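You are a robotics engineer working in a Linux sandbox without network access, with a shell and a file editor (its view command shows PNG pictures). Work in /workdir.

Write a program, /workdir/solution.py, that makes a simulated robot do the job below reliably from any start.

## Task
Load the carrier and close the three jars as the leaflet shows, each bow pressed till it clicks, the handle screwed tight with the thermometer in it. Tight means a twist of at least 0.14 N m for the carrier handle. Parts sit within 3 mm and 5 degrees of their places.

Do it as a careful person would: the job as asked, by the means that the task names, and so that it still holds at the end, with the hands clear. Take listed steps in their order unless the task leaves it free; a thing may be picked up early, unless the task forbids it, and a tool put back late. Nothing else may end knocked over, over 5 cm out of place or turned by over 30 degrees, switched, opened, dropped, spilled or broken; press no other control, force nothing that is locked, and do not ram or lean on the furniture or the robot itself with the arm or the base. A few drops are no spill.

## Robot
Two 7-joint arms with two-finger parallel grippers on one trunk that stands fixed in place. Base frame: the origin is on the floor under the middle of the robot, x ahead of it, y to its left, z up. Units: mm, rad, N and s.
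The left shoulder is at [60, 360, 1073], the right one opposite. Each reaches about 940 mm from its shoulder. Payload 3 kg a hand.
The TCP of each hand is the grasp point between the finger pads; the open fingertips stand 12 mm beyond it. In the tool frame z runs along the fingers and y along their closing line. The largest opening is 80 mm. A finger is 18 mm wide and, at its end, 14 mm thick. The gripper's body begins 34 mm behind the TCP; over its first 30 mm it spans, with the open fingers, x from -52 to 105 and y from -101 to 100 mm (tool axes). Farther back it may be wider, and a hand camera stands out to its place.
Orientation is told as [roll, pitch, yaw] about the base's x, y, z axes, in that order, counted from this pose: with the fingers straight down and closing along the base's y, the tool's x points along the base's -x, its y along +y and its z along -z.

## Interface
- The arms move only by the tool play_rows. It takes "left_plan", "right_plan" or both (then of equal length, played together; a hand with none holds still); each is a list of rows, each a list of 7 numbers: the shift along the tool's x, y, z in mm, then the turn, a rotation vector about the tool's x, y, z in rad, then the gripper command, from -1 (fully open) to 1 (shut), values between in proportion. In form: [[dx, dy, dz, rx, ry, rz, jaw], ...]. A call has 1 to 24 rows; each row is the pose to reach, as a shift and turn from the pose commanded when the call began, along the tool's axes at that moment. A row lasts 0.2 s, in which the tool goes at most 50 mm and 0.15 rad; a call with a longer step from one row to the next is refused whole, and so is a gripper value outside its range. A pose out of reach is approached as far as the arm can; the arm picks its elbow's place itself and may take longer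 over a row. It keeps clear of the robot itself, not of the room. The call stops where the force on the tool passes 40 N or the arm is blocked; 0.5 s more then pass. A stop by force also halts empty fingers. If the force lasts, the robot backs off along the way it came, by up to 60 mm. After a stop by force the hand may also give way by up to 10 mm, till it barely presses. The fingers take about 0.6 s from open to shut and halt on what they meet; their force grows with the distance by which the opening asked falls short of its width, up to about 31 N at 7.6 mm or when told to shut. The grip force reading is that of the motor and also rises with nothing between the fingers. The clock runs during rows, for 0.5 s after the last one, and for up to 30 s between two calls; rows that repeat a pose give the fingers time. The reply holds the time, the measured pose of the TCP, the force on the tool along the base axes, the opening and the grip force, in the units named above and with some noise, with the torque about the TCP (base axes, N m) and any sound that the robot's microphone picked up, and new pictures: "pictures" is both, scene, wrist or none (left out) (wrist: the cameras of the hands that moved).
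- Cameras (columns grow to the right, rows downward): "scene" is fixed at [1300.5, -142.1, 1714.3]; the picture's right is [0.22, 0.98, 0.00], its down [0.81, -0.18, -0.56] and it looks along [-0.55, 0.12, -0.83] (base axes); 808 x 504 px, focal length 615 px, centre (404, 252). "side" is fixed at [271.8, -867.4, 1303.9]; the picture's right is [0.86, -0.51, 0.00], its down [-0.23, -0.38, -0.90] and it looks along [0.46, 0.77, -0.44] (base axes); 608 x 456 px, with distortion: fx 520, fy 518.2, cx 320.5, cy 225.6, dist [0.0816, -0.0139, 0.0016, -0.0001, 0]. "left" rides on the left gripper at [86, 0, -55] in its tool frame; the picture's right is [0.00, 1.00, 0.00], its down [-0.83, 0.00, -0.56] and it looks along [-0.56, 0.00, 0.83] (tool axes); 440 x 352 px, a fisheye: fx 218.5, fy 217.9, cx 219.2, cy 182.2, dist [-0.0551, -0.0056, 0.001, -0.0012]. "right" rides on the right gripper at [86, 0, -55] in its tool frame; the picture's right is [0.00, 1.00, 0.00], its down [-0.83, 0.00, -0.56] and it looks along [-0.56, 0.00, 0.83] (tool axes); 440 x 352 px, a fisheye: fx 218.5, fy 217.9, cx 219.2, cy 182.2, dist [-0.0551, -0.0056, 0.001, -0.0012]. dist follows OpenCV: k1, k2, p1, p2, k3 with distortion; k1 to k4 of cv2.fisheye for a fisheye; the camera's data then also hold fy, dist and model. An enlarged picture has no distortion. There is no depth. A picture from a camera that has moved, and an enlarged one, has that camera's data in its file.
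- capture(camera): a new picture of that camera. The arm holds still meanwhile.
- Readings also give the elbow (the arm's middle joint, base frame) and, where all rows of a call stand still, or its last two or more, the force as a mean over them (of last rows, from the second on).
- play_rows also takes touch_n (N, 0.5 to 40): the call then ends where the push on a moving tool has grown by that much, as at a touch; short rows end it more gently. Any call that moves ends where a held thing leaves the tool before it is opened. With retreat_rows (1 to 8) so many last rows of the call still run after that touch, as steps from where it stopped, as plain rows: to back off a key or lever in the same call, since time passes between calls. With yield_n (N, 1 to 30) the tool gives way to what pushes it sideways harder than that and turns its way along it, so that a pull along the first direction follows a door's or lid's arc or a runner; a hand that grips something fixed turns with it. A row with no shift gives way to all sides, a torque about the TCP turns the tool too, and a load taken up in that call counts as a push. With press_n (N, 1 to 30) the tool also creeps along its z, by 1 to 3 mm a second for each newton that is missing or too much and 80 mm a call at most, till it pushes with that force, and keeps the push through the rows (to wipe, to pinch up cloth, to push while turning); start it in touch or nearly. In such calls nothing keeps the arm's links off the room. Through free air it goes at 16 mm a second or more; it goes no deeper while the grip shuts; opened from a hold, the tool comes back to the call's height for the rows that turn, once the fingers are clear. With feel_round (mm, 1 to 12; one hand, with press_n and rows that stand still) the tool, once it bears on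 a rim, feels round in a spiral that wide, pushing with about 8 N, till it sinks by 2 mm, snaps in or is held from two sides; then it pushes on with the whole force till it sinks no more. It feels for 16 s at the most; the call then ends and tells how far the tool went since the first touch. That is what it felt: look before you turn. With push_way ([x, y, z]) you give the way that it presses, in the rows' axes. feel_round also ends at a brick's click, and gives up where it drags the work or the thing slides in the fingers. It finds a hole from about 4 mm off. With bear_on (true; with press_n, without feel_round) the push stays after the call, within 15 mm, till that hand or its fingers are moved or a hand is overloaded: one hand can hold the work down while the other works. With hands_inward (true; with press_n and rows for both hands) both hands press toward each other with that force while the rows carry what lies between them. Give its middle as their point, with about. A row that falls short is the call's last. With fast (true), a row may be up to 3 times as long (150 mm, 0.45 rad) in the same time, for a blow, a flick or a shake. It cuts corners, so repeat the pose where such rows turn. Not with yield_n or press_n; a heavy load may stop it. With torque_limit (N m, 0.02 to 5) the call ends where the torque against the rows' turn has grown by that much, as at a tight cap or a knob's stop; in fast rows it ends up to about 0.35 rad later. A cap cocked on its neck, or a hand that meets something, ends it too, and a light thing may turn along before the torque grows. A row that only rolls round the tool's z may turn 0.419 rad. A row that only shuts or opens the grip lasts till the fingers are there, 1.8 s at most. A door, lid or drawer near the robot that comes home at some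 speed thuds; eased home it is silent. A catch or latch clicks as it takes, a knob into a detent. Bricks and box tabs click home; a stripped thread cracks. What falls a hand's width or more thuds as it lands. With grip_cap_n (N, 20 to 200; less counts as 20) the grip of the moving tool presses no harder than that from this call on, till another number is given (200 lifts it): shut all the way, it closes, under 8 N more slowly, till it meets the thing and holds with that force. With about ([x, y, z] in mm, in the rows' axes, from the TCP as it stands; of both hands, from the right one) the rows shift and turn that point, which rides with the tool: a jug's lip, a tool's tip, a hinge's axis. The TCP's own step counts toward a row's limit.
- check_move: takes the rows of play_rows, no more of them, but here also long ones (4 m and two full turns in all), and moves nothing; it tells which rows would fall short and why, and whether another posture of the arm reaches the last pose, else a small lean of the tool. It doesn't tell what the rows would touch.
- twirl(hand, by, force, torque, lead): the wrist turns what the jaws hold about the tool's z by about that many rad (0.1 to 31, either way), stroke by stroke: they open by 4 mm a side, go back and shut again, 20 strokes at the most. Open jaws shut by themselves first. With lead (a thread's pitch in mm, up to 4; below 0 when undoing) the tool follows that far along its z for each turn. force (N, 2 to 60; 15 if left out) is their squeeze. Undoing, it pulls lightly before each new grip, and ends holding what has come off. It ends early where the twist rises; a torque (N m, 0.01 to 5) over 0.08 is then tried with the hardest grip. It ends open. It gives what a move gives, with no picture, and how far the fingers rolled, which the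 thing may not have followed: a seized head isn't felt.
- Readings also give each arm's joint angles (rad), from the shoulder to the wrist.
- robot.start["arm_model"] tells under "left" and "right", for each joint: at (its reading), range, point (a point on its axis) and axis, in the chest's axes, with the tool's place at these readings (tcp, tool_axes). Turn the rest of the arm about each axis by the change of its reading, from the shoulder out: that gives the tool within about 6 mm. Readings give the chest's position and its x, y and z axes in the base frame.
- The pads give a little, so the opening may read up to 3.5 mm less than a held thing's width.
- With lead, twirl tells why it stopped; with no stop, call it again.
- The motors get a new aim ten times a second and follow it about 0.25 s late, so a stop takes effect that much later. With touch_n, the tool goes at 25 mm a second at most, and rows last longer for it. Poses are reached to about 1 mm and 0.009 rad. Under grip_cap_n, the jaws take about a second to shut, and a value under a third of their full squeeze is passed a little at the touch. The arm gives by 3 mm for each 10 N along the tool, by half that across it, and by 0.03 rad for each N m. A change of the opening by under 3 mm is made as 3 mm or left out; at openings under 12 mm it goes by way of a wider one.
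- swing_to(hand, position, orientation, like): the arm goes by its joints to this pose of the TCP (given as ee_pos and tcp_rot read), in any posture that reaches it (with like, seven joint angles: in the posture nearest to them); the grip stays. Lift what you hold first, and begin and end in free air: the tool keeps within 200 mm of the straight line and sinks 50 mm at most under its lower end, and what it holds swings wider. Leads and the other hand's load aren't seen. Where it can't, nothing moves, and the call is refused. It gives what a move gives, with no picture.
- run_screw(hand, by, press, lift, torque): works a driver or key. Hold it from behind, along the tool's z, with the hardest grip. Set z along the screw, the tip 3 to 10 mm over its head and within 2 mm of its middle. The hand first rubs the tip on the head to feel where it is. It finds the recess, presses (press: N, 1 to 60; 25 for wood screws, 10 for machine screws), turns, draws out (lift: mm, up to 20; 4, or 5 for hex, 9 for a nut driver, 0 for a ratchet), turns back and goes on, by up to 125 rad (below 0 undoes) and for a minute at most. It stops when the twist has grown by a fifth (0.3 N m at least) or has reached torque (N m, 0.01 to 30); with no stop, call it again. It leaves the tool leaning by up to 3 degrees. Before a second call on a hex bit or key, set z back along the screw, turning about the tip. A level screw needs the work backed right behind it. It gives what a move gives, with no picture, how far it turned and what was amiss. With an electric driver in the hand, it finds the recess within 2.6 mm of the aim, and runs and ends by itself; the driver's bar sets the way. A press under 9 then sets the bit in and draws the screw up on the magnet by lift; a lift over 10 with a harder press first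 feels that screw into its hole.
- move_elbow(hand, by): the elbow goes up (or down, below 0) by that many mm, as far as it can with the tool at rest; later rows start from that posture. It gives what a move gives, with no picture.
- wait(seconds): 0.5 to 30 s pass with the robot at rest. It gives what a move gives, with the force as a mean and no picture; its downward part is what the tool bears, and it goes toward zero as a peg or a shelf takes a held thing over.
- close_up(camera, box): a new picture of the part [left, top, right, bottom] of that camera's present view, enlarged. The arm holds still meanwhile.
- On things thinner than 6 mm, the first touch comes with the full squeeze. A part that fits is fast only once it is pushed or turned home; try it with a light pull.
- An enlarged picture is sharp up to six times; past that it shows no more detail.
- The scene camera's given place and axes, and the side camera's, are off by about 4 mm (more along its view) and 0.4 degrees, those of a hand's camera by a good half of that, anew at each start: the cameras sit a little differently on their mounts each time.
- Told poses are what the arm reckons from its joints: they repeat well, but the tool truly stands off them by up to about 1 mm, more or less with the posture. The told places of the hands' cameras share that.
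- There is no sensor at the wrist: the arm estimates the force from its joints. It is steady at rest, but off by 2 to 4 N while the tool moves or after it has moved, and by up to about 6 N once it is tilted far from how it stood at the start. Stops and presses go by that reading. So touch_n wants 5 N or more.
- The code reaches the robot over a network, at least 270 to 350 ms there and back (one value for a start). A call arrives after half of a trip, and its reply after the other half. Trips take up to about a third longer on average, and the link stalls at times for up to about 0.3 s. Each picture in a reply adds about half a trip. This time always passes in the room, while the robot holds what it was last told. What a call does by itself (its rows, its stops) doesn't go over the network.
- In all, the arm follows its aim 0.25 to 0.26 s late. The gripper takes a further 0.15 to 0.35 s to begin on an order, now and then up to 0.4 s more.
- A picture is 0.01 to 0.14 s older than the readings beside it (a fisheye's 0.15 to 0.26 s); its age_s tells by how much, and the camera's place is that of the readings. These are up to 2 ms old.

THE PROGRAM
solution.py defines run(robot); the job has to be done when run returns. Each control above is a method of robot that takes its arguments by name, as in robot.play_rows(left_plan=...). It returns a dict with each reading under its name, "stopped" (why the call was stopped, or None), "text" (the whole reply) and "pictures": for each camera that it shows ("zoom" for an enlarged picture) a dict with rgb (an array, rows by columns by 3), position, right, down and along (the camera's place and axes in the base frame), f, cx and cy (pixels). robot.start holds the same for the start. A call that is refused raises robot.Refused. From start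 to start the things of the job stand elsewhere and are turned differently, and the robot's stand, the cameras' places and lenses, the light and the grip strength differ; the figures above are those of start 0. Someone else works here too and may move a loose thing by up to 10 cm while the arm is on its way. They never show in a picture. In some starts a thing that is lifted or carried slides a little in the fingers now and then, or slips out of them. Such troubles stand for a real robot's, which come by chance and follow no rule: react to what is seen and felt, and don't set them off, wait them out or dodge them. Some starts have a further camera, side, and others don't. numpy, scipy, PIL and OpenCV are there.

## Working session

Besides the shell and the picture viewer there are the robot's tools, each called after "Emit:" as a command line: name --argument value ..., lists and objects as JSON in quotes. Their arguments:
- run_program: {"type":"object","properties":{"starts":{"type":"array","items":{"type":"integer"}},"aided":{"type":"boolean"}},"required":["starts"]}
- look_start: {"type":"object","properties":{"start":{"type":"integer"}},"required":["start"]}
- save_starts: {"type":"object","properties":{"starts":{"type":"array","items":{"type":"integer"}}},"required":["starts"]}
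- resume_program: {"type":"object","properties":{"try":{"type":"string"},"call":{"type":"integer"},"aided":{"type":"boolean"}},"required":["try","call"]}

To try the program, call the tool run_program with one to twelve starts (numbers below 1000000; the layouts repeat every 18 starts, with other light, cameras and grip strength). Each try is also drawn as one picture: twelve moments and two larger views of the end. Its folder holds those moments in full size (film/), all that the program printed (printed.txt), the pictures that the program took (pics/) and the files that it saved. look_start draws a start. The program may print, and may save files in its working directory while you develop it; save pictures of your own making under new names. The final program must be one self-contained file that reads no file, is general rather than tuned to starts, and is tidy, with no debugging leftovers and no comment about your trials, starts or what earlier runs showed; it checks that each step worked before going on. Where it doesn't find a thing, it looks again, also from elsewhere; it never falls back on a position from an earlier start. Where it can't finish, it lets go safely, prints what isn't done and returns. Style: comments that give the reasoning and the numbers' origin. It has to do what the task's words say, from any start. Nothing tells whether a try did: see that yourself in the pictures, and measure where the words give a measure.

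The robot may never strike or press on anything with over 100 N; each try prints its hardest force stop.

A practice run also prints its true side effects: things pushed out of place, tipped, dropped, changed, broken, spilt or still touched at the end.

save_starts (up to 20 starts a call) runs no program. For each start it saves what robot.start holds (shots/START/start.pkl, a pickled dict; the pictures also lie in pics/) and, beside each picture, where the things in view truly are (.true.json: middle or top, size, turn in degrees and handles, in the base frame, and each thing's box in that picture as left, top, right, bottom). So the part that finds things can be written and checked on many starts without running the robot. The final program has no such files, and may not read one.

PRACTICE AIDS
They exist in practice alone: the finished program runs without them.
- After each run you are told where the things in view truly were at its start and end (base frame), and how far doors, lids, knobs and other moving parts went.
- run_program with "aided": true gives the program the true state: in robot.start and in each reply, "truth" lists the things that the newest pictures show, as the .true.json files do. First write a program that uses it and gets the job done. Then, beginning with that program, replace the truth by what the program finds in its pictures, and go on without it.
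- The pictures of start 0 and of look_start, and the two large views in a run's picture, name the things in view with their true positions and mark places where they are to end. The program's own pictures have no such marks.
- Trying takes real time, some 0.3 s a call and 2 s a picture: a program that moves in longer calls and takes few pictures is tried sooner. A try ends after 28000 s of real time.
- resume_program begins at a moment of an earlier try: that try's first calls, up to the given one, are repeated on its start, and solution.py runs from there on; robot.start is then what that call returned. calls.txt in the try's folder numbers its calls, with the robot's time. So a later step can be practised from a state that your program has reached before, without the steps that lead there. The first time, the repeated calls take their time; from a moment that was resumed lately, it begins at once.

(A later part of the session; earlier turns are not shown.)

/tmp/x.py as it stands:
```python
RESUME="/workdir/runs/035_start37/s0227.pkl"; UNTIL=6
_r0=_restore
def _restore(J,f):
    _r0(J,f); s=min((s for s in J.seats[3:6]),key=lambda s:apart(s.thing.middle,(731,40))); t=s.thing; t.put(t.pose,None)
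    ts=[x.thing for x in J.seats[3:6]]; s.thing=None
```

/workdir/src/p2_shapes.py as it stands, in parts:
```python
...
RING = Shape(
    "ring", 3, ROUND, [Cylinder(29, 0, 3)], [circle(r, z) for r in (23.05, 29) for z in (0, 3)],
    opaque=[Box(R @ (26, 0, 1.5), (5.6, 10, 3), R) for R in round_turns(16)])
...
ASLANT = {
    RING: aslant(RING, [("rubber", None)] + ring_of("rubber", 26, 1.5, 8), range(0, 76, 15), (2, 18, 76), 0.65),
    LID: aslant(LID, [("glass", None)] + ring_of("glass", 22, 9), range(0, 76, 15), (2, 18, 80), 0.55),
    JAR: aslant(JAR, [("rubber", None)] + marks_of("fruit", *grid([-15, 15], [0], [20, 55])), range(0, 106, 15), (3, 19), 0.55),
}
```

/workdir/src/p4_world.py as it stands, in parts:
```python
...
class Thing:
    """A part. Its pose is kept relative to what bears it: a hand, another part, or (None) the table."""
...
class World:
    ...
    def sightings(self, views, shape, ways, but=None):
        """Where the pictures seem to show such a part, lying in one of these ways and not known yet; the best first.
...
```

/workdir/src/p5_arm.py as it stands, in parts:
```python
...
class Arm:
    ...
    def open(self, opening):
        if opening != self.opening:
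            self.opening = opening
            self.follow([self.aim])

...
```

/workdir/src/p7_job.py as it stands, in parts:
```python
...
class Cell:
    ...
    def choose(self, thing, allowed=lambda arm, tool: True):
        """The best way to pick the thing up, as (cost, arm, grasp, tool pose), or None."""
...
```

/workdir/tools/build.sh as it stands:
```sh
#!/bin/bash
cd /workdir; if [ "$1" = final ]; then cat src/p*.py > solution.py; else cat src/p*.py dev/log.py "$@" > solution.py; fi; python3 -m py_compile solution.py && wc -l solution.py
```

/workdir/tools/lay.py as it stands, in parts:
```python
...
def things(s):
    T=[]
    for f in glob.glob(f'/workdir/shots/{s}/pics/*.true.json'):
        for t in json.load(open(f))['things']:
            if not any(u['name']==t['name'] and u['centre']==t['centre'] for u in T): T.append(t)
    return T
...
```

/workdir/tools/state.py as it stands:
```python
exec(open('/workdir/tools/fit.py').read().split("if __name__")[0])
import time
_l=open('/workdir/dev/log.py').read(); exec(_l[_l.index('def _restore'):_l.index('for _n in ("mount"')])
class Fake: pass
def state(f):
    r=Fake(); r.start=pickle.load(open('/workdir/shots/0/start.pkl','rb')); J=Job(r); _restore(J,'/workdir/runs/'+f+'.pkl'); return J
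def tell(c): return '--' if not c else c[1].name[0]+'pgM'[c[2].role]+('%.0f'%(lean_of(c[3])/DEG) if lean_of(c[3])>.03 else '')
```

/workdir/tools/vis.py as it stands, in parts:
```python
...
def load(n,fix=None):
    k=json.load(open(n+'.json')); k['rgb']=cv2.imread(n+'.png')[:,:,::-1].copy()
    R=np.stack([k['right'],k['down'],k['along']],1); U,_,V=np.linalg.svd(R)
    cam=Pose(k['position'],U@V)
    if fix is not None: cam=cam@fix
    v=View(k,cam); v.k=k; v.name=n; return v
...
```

```bash
cd /workdir && grep -vE "^    c[0-9]|^mount|^find_part" runs/040_start37/log.txt | cut -c1-150 | head -12; python3 - <<'EOF'
import cv2,numpy as np
ims=[cv2.imread(f'/workdir/runs/040_start37/v{n:03d}.png') for n in (1,2,3,4)]
print([i.shape for i in ims])
ims=[cv2.resize(i,(480,480)) for i in ims]
cv2.imwrite('/tmp/m.png',np.vstack([np.hstack(ims[:2]),np.hstack(ims[2:])]))
EOF
```

```text
visit ring@[732.0, 40.0, 814.0]
  v001 ring loose=[4.0, 4.0, 0.5, 0.0, 0.0, 0.0] m=0.40/1.0 at=[729.8, 40.4, 814.4] d=[-2.2, -0.0, -0.1] rot=[-0.0, -0.0, 0.0] 0.2s
  v001 ring loose=[4.0, 4.0, 4.0, 6.0, 6.0, 0.0] m=0.27/1.0 at=[732.1, 40.0, 814.1] d=[0.1, -0.4, -0.4] rot=[-1.9, -0.9, 0.0] 1.0s
  v001 ring loose=[4.0, 4.0, 0.5, 0.0, 0.0, 0.0] m=0.40/1.0 at=[729.8, 40.4, 814.4] d=[-2.2, -0.0, -0.1] rot=[-0.0, -0.0, 0.0] 0.1s
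lose ring@[732.0, 40.0, 814.0]
  things v2 ways=1 
  things v3 ways=1 
  things v4 ways=1 
  things v12 ways=1 
  things v12 ways=15 ring@[727.0, 8.0, 774.0]/77
visit ring@[727.0, 8.0, 774.0]
  v013 ring loose=[4.0, 4.0, 4.0, 6.0, 6.0, 0.0] m=0.36/1.0 at=[725.9, 5.4, 775.2] d=[-1.0, -2.8, 0.7] rot=[5.5, -2.8, -7.5] 1.2s
[(440, 440, 3), (440, 440, 3), (440, 440, 3), (440, 440, 3)]
```

View /tmp/m.png

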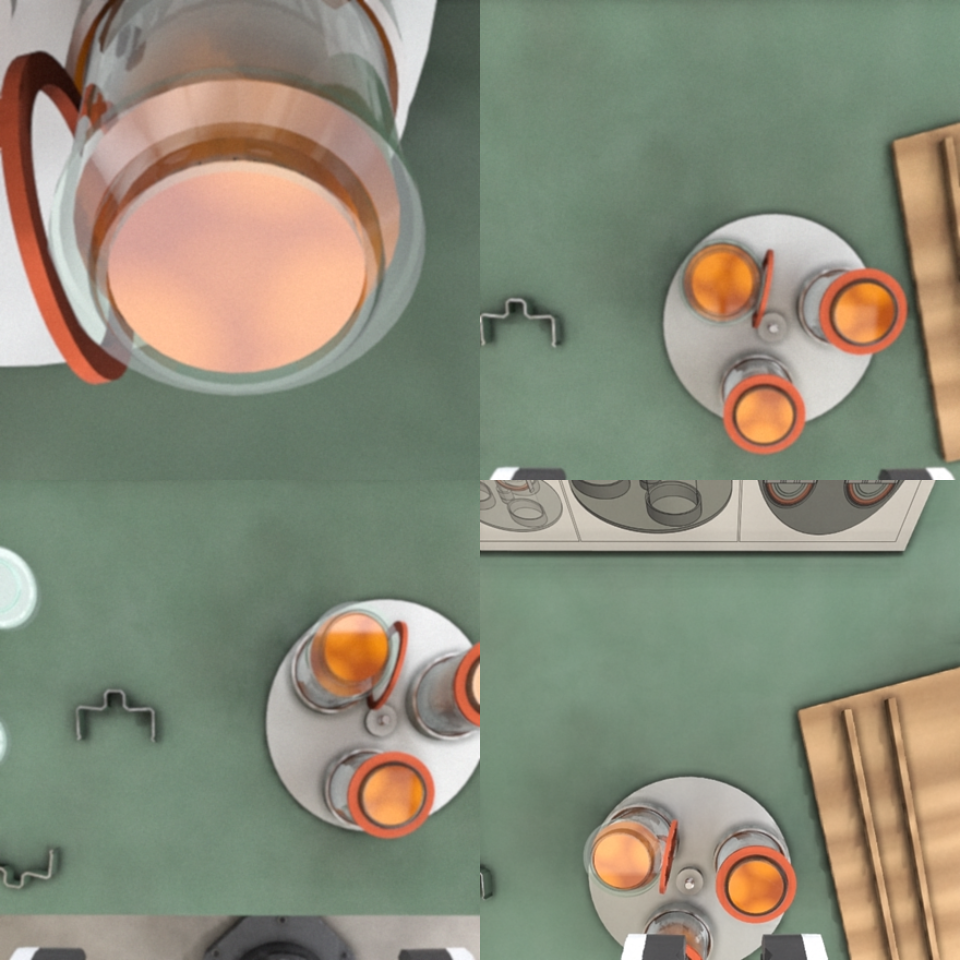

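```bash
cd /workdir && cat /tmp/t1.py; head -30 tools/fit.py; ls runs/033_start1/t0*.pkl runs/03[23]*/t0*.pkl | wc -l
```

```text
exec(open('/workdir/tools/asl.py').read().split("if __name__")[0])
for d,sh,p,tilt,J,V in cases(sys.argv[1]):
    W=J.world; C=W.all(CARRIER)[0]
    W.things=[x for x in W.things if not (x.shape is sh and not x.base and apart(x.middle,p)<40)]
    before=list(W.things); t0=time.time(); how='-'
    if not W.lacks(sh): print(d[14:],sh.name,'not lacking'); continue
    for name,ways in (('L',LYING),('A',ASLANT)):
        if W.find_part(V,sh,ways[sh]): how=name; break
    new=[x for x in W.things if x not in before]
    print(d[14:],sh.name,p.astype(int),'tilt %.0f r %.0f'%(tilt,apart(p,C.middle)),len(V),how,[((x.middle-p).round().astype(int).tolist(),round(np.degrees(np.arccos(np.clip(x.pose.R[2,2],-1,1)))),tell(J.choose(x))) for x in new],'%.0fs'%(time.time()-t0),flush=True)
exec(open('/workdir/tools/vis.py').read())
import pickle
SH={s.name:s for s in (CARRIER,JAR,RING,LID,BOW,HANDLE,THERMOMETER,BOARD,LEAFLET)}
def recs(n):
    out=[]
    with open(n+'.pkl','rb') as f:
        while True:
            try: r=pickle.load(f)
            except EOFError: break
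            r['guess']=Pose(*r['guess']); r['fit']=Pose(*r['fit']); r['shape']=SH[r['shape']]
            sc=[]
            for p,kind,q,half in r['screens']:
                s=(Box if kind=='Box' else Cylinder).__new__(Box if kind=='Box' else Cylinder); s.pose=Pose(*q); s.half=half; sc.append((Pose(*p),s))
            r['screens']=sc; out.append(r)
    return out
def show(names,cols=3,S=1.0,raw=False,key='fit'):
    ims=[]
    for n in names:
        k=0
        if ':' in n: n,k=n.split(':'); k=int(k)
        n='/workdir/runs/'+n; v=load(n)
        if raw: ims.append(draw(v,[],S))
        if os.path.exists(n+'.pkl'): r=recs(n)[k]; ims.append(draw(v,[(r['shape'],r[key])],S,r['screens']))
        elif not raw: ims.append(draw(v,[],S))
    h=max(i.shape[0] for i in ims); w=max(i.shape[1] for i in ims)
    sheet([np.pad(i,((0,h-i.shape[0]),(0,w-i.shape[1]),(0,0))) for i in ims],cols)
if __name__=='__main__' and len(sys.argv)>1: show(sys.argv[2:],int(sys.argv[1]),float(os.environ.get('S',1)),bool(os.environ.get('RAW')))
250
```

```bash
cd /workdir && cat tools/asl.py; grep -h "^TRUTH" runs/03[123]*/log.txt | awk '{k=$2" "$3$4$5; if(!(k in s)){s[k]=1; print}}' | grep -E "tilt=([3-9][0-9]|1[0-9][0-9]) r" | cut -c1-120
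```

```text
exec(open('/workdir/tools/state.py').read())
def cases(pat):
    seen=[]
    for f in sorted(glob.glob('/workdir/runs/'+pat+'/t0*.pkl')):
        t=pickle.load(open(f,'rb')); d=os.path.dirname(f); sh=SH[t['shape']]; P=Pose(*t['pose']); p=P(sh.middle)
        if any(np.linalg.norm(p-q)<2 for q in seen): continue
        seen.append(p); J=state(d[14:]+'/s%04d'%t['state']); W=J.world
        W.things=[x for x in W.things if not (x.shape is sh and not x.base and apart(x.middle,p)<12)]
        yield d,sh,p,np.degrees(np.arccos(P.R[2,2])),J,[load(d+'/v%03d'%n) for n in t['views']]
if __name__=='__main__':
  ims=[]
  for d,sh,p,tilt,J,V in cases(sys.argv[1]):
    W=J.world
    if apart(p,W.all(CARRIER)[0].middle)>125: continue
    known=[t.pose(s) for t in W.things if t.shape not in (BOARD,CARRIER) for s in t.shape.skins]; t0=time.time()
    F=sorted([(f,v) for ly in ASLANT[sh] for v in V for f in search(v,sh,ly,v.cover(known))],key=lambda x:-x[0].match)
    print(d[14:],sh.name,p.astype(int),'tilt %.0f'%tilt,'%.0fs'%(time.time()-t0),*['%.2f v%s %s %.0f@%.0f;'%(f.match,v.name[-2:],(f.pose(sh.middle)-p).round().astype(int).tolist(),np.degrees(np.arccos(f.pose.R[2,2])),heading(f.pose.R[:,2])/DEG) for f,v in F[:4]],'far %.2f'%max([f.match for f,v in F if apart(f.pose(sh.middle),p)>20]+[0]),flush=True)
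    for f,v in F[:1]:
        c=np.clip(v.project(p).astype(int),70,370); ims.append(draw(v,[(sh,f.pose)],2)[2*c[1]-140:2*c[1]+140,2*c[0]-140:2*c[0]+140])
  sheet(ims,6)
TRUTH ring [649.0, -187.0, 748.0] tilt=167 r=148 found v41
TRUTH ring [647.0, -166.0, 746.0] tilt=172 r=128 found v44
TRUTH ring [646.0, -165.0, 741.0] tilt=180 r=127 MISS v52
TRUTH ring [628.0, -153.0, 766.0] tilt=61 r=95 MISS v44
TRUTH ring [708.0, -139.0, 746.0] tilt=171 r=91 found v49
TRUTH ring [710.0, -140.0, 746.0] tilt=172 r=93 found v66
TRUTH ring [627.0, -153.0, 766.0] tilt=61 r=95 MISS v78
TRUTH jar [651.0, -75.0, 782.0] tilt=70 r=62 MISS v30
TRUTH ring [690.0, -61.0, 766.0] tilt=50 r=81 MISS v51
TRUTH lid [748.0, 42.0, 749.0] tilt=174 r=111 v70+1 err=[2.0, 0.0, 3.0] tilt=0
TRUTH lid [730.0, -21.0, 774.0] tilt=90 r=44 v97+11 err=[163.0, -222.0, -9.0] tilt=80
TRUTH ring [627.0, -181.0, 741.0] tilt=180 r=123 v53+1 err=[2.0, 0.0, 6.0] tilt=0
TRUTH ring [634.0, -55.0, 772.0] tilt=68 r=32 v78+11 err=[2.0, -1.0, 6.0] tilt=69
TRUTH jar [666.0, 137.0, 769.0] tilt=89 r=128 v17+11 err=[1.0, -1.0, -1.0] tilt=87
TRUTH lid [757.0, 80.0, 751.0] tilt=171 r=98 v78+1 err=[-1.0, -0.0, 1.0] tilt=0
TRUTH jar [845.0, 345.0, 769.0] tilt=89 r=366 v37+11 err=[2.0, 1.0, -1.0] tilt=87
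TRUTH lid [751.0, 117.0, 746.0] tilt=180 r=121 v98+1 err=[0.0, 0.0, 6.0] tilt=0
TRUTH lid [620.0, 241.0, 746.0] tilt=180 r=232 v289+11 err=[2.0, -2.0, 8.0] tilt=20
TRUTH lid [620.0, 240.0, 746.0] tilt=180 r=231 v307+19 MISS
TRUTH jar [925.0, -213.0, 768.0] tilt=89 r=305 v40+11 err=[-1.0, 2.0, 0.0] tilt=87
```

```bash
cd /workdir && sed -i 's/range(0, 76, 15), (2, 18, 76), 0.65/range(0, 91, 15), (2, 18, 76), 0.65/; s/range(0, 76, 15), (2, 18, 80), 0.55/range(0, 91, 15), (2, 18, 80), 0.55/' src/p2_shapes.py && tools/build.sh && cat > /tmp/t5.py <<'EOF'
exec(open('/workdir/tools/state.py').read())
J=state('040_start37/s0227'); W=J.world
W.things=[t for t in W.things if not (t.shape is RING and not t.base)]
for rng in (range(2,13),range(14,25)):
    V=[load('/workdir/runs/040_start37/v%03d'%n) for n in rng]; t0=time.time()
    P=W.sightings(V,RING,ASLANT[RING])
    print([(p(RING.middle).round().tolist(),round(np.degrees(np.arccos(p.R[2,2])))) for p in P[:5]],time.time()-t0)
t=Thing(RING,P[0]); W.things.append(t); print(tell(J.choose(t)))
EOF
python3 /tmp/t5.py; python3 /tmp/t1.py 033_start1 | cut -c1-200
```

```text
1934 solution.py
[([727.0, 12.0, 787.0], 89), ([727.0, 13.0, 787.0], 90), ([725.0, 13.0, 786.0], 90), ([725.0, 13.0, 786.0], 90), ([724.0, 14.0, 776.0], 89)] 12.118514060974121
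[([728.0, 11.0, 789.0], 90), ([727.0, 11.0, 787.0], 90), ([727.0, 13.0, 787.0], 90), ([726.0, 13.0, 786.0], 90), ([726.0, 13.0, 781.0], 90)] 11.665032625198364
--
033_start1 jar [597 442 778] tilt 0 r 453 1 L [([1, 2, 1], 0, 'lp')] 0s
033_start1 ring [761 -65 752] tilt 22 r 94 11 L [([-1, 1, 2], 0, '--')] 5s
033_start1 lid [642  70 751] tilt 10 r 88 1 L [([0, 4, 1], 0, 'lM30')] 3s
033_start1 lid [632 143 746] tilt 0 r 158 1 L [([1, 2, 1], 0, 'lp')] 0s
033_start1 lid not lacking
```

```bash
cd /workdir && tools/build.sh /tmp/x.py; ls runs/033_start1/s032*
```

```text
1939 solution.py
runs/033_start1/s0321.pkl
runs/033_start1/s0323.pkl
```

Emit:
resume_program --try "035_start37" --call 227

```text
start 37: the program ran to its end; ended at 1456 s after 429 calls; force stops 0; side effects: sk ring on the floor; picture: runs/041_start37/film.png
truly, at the start (base frame, mm): jar carrier middle [777.0, 34.0, 751.0], turned -167.0 degrees; small jar of apricots middle [582.0, 498.0, 778.0], turned 27.0 degrees; rubber ring middle [630.0, -204.0, 758.0], turned -75.0 degrees; glass lid middle [679.0, 335.0, 746.0], turned -172.0 degrees; small jar of apricots middle [833.0, 196.0, 778.0], turned -102.0 degrees; rubber ring middle [717.0, -181.0, 758.0], turned -75.0 degrees; glass lid middle [792.0, 299.0, 746.0], turned 133.0 degrees; small jar of apricots middle [918.0, 380.0, 778.0], turned -106.0 degrees; rubber ring middle [805.0, -159.0, 758.0], turned -75.0 degrees; glass lid middle [610.0, 44.0, 746.0], turned 13.0 degrees; dial thermometer middle [889.0, -254.0, 769.0], turned -15.0 degrees; spring bow middle [571.0, 308.0, 746.0], turned -100.0 degrees; spring bow middle [697.0, 214.0, 746.0], turned 89.0 degrees; spring bow middle [794.0, 479.0,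 746.0], turned -137.0 degrees; carrier handle middle [657.0, -333.0, 762.0], turned -75.0 degrees; draining board middle [731.0, -235.0, 765.0], turned -75.0 degrees
truly, at the end (base frame, mm): jar carrier middle [693.0, -1.0, 751.0], turned -162.0 degrees; small jar of apricots middle [638.0, 11.0, 783.0], turned -15.0 degrees; rubber ring middle [638.0, 11.0, 813.0], turned -86.0 degrees; glass lid middle [679.0, 335.0, 746.0], turned -172.0 degrees; small jar of apricots middle [710.0, -54.0, 783.0], turned -99.0 degrees; rubber ring middle [711.0, -54.0, 813.0], turned -72.0 degrees; glass lid middle [792.0, 299.0, 746.0], turned 133.0 degrees; small jar of apricots middle [731.0, 40.0, 783.0], turned -136.0 degrees; rubber ring middle [1237.0, 955.0, 28.0], turned 112.0 degrees; glass lid middle [699.0, 620.0, 746.0], turned 58.0 degrees; dial thermometer middle [893.0, -255.0, 769.0], turned -15.0 degrees; spring bow middle [571.0, 308.0, 746.0], turned -100.0 degrees; spring bow middle [697.0, 214.0, 746.0], turned 89.0 degrees; spring bow middle [794.0, 479.0, 746.0], turned -137.0 degrees; carrier handle middle [657.0, -333.0, 762.0], turned -75.0 degrees; draining board middle [732.0, -235.0, 765.0], turned -76.0 degrees
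again: no ring is to be seen
again: no ring is to be seen
again: no ring is to be seen
again: no ring is to be seen
again: no ring is to be seen
again: no ring is to be seen
again: no ring is to be seen
again: no ring is to be seen
stopped: a step fails again and again
not done: ring, lid, lid, lid, bow, bow, bow, handle, thermometer
```

```bash
cd /workdir; grep -vE "^mount|^find_part" runs/041_start37/log.txt | awk '/things v12 ways=15/{p=1} p' | cut -c1-170 | head -48
```

```text
(no output)
```

```bash
cd /workdir && grep -vE "^mount|^find_part|^    c[0-9]" runs/041_start37/log.txt | cut -c1-150 | head -34
```

```text
visit ring@[732.0, 40.0, 814.0]
  v001 ring loose=[4.0, 4.0, 0.5, 0.0, 0.0, 0.0] m=0.43/1.0 at=[729.5, 40.9, 814.4] d=[-2.6, 0.5, -0.1] rot=[-0.0, -0.0, 0.0] 0.2s
  v001 ring loose=[4.0, 4.0, 4.0, 6.0, 6.0, 0.0] m=0.22/1.0 at=[732.4, 40.3, 813.5] d=[0.3, -0.1, -1.0] rot=[-1.6, -0.8, 0.0] 1.1s
  v001 ring loose=[4.0, 4.0, 0.5, 0.0, 0.0, 0.0] m=0.43/1.0 at=[729.5, 40.9, 814.4] d=[-2.6, 0.5, -0.1] rot=[-0.0, -0.0, 0.0] 0.1s
lose ring@[732.0, 40.0, 814.0]
  things v2 ways=1 
  things v3 ways=1 
  things v4 ways=1 
  things v12 ways=1 
  things v12 ways=17 ring@[727.0, 13.0, 789.0]/91
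visit ring@[727.0, 13.0, 789.0]
  v013 ring loose=[4.0, 4.0, 4.0, 6.0, 6.0, 0.0] m=0.95/1.0 at=[726.9, 11.3, 788.7] d=[0.0, -1.3, -0.0] rot=[-0.4, 0.1, -0.0] 1.0s
  v014 carrier loose=[3.0, 3.0, 0.7, 0.0, 0.0, 2.0] m=0.89/1.0 at=[694.4, -1.2, 752.3] d=[-0.2, -0.1, -0.2] rot=[-0.0, 0.0, -0.1] 0.2s
line_up left ring@[727.0, 11.0, 789.0]
pick ring@[727.0, 11.0, 789.0]
visit ring@[727.0, 11.0, 789.0]
  v015 ring loose=[4.0, 4.0, 4.0, 6.0, 6.0, 0.0] m=0.94/1.0 at=[727.1, 11.2, 788.8] d=[0.2, -0.1, 0.1] rot=[0.0, -0.0, 0.1] 1.1s
make_room ring@[727.0, 11.0, 789.0] 
pick jar@[732.0, 40.0, 784.0]
  v016 jar loose=[4.0, 4.0, 0.5, 0.0, 0.0, 0.0] m=0.83/1.0 at=[731.4, 40.5, 783.3] d=[-0.6, 0.2, -0.2] rot=[-0.0, -0.0, 0.0] 0.2s
  v016 jar loose=[4.0, 4.0, 0.5, 0.0, 0.0, 0.0] m=0.42/1.0 at=[733.0, 40.1, 778.6] d=[1.1, -0.3, 0.2] rot=[-0.0, 0.0, 0.0] 0.1s
  v017 jar loose=[2.0, 2.0, 0.5, 0.0, 0.0, 0.0] m=0.63/1.0 at=[731.7, 40.5, 783.4] d=[0.4, -0.0, 0.1] rot=[0.0, -0.0, 0.0] 0.1s
  GOT jar@[732.0, 40.0, 783.0] left role=0 spot=[0.0, 0.0, 50.0] lean=0 w=57.4 in tool [0.3, 0.0, 10.4]
put_aside left
visit ring@[727.0, 11.0, 789.0]
  v018 ring loose=[4.0, 4.0, 4.0, 6.0, 6.0, 0.0] m=0.15/1.0 at=[729.9, 14.7, 788.7] d=[2.8, 3.5, -0.1] rot=[-7.0, 1.3, -5.5] 1.2s
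lose ring@[727.0, 11.0, 789.0]
  things v19 ways=1 
  things v20 ways=1 
  things v21 ways=1 
  things v29 ways=1 
  things v29 ways=17 
  things v37 ways=1 
  things v37 ways=17 
```

```bash
cd /workdir && tools/build.sh && cp -r src /tmp/src_v36
```

```text
1934 solution.py
```

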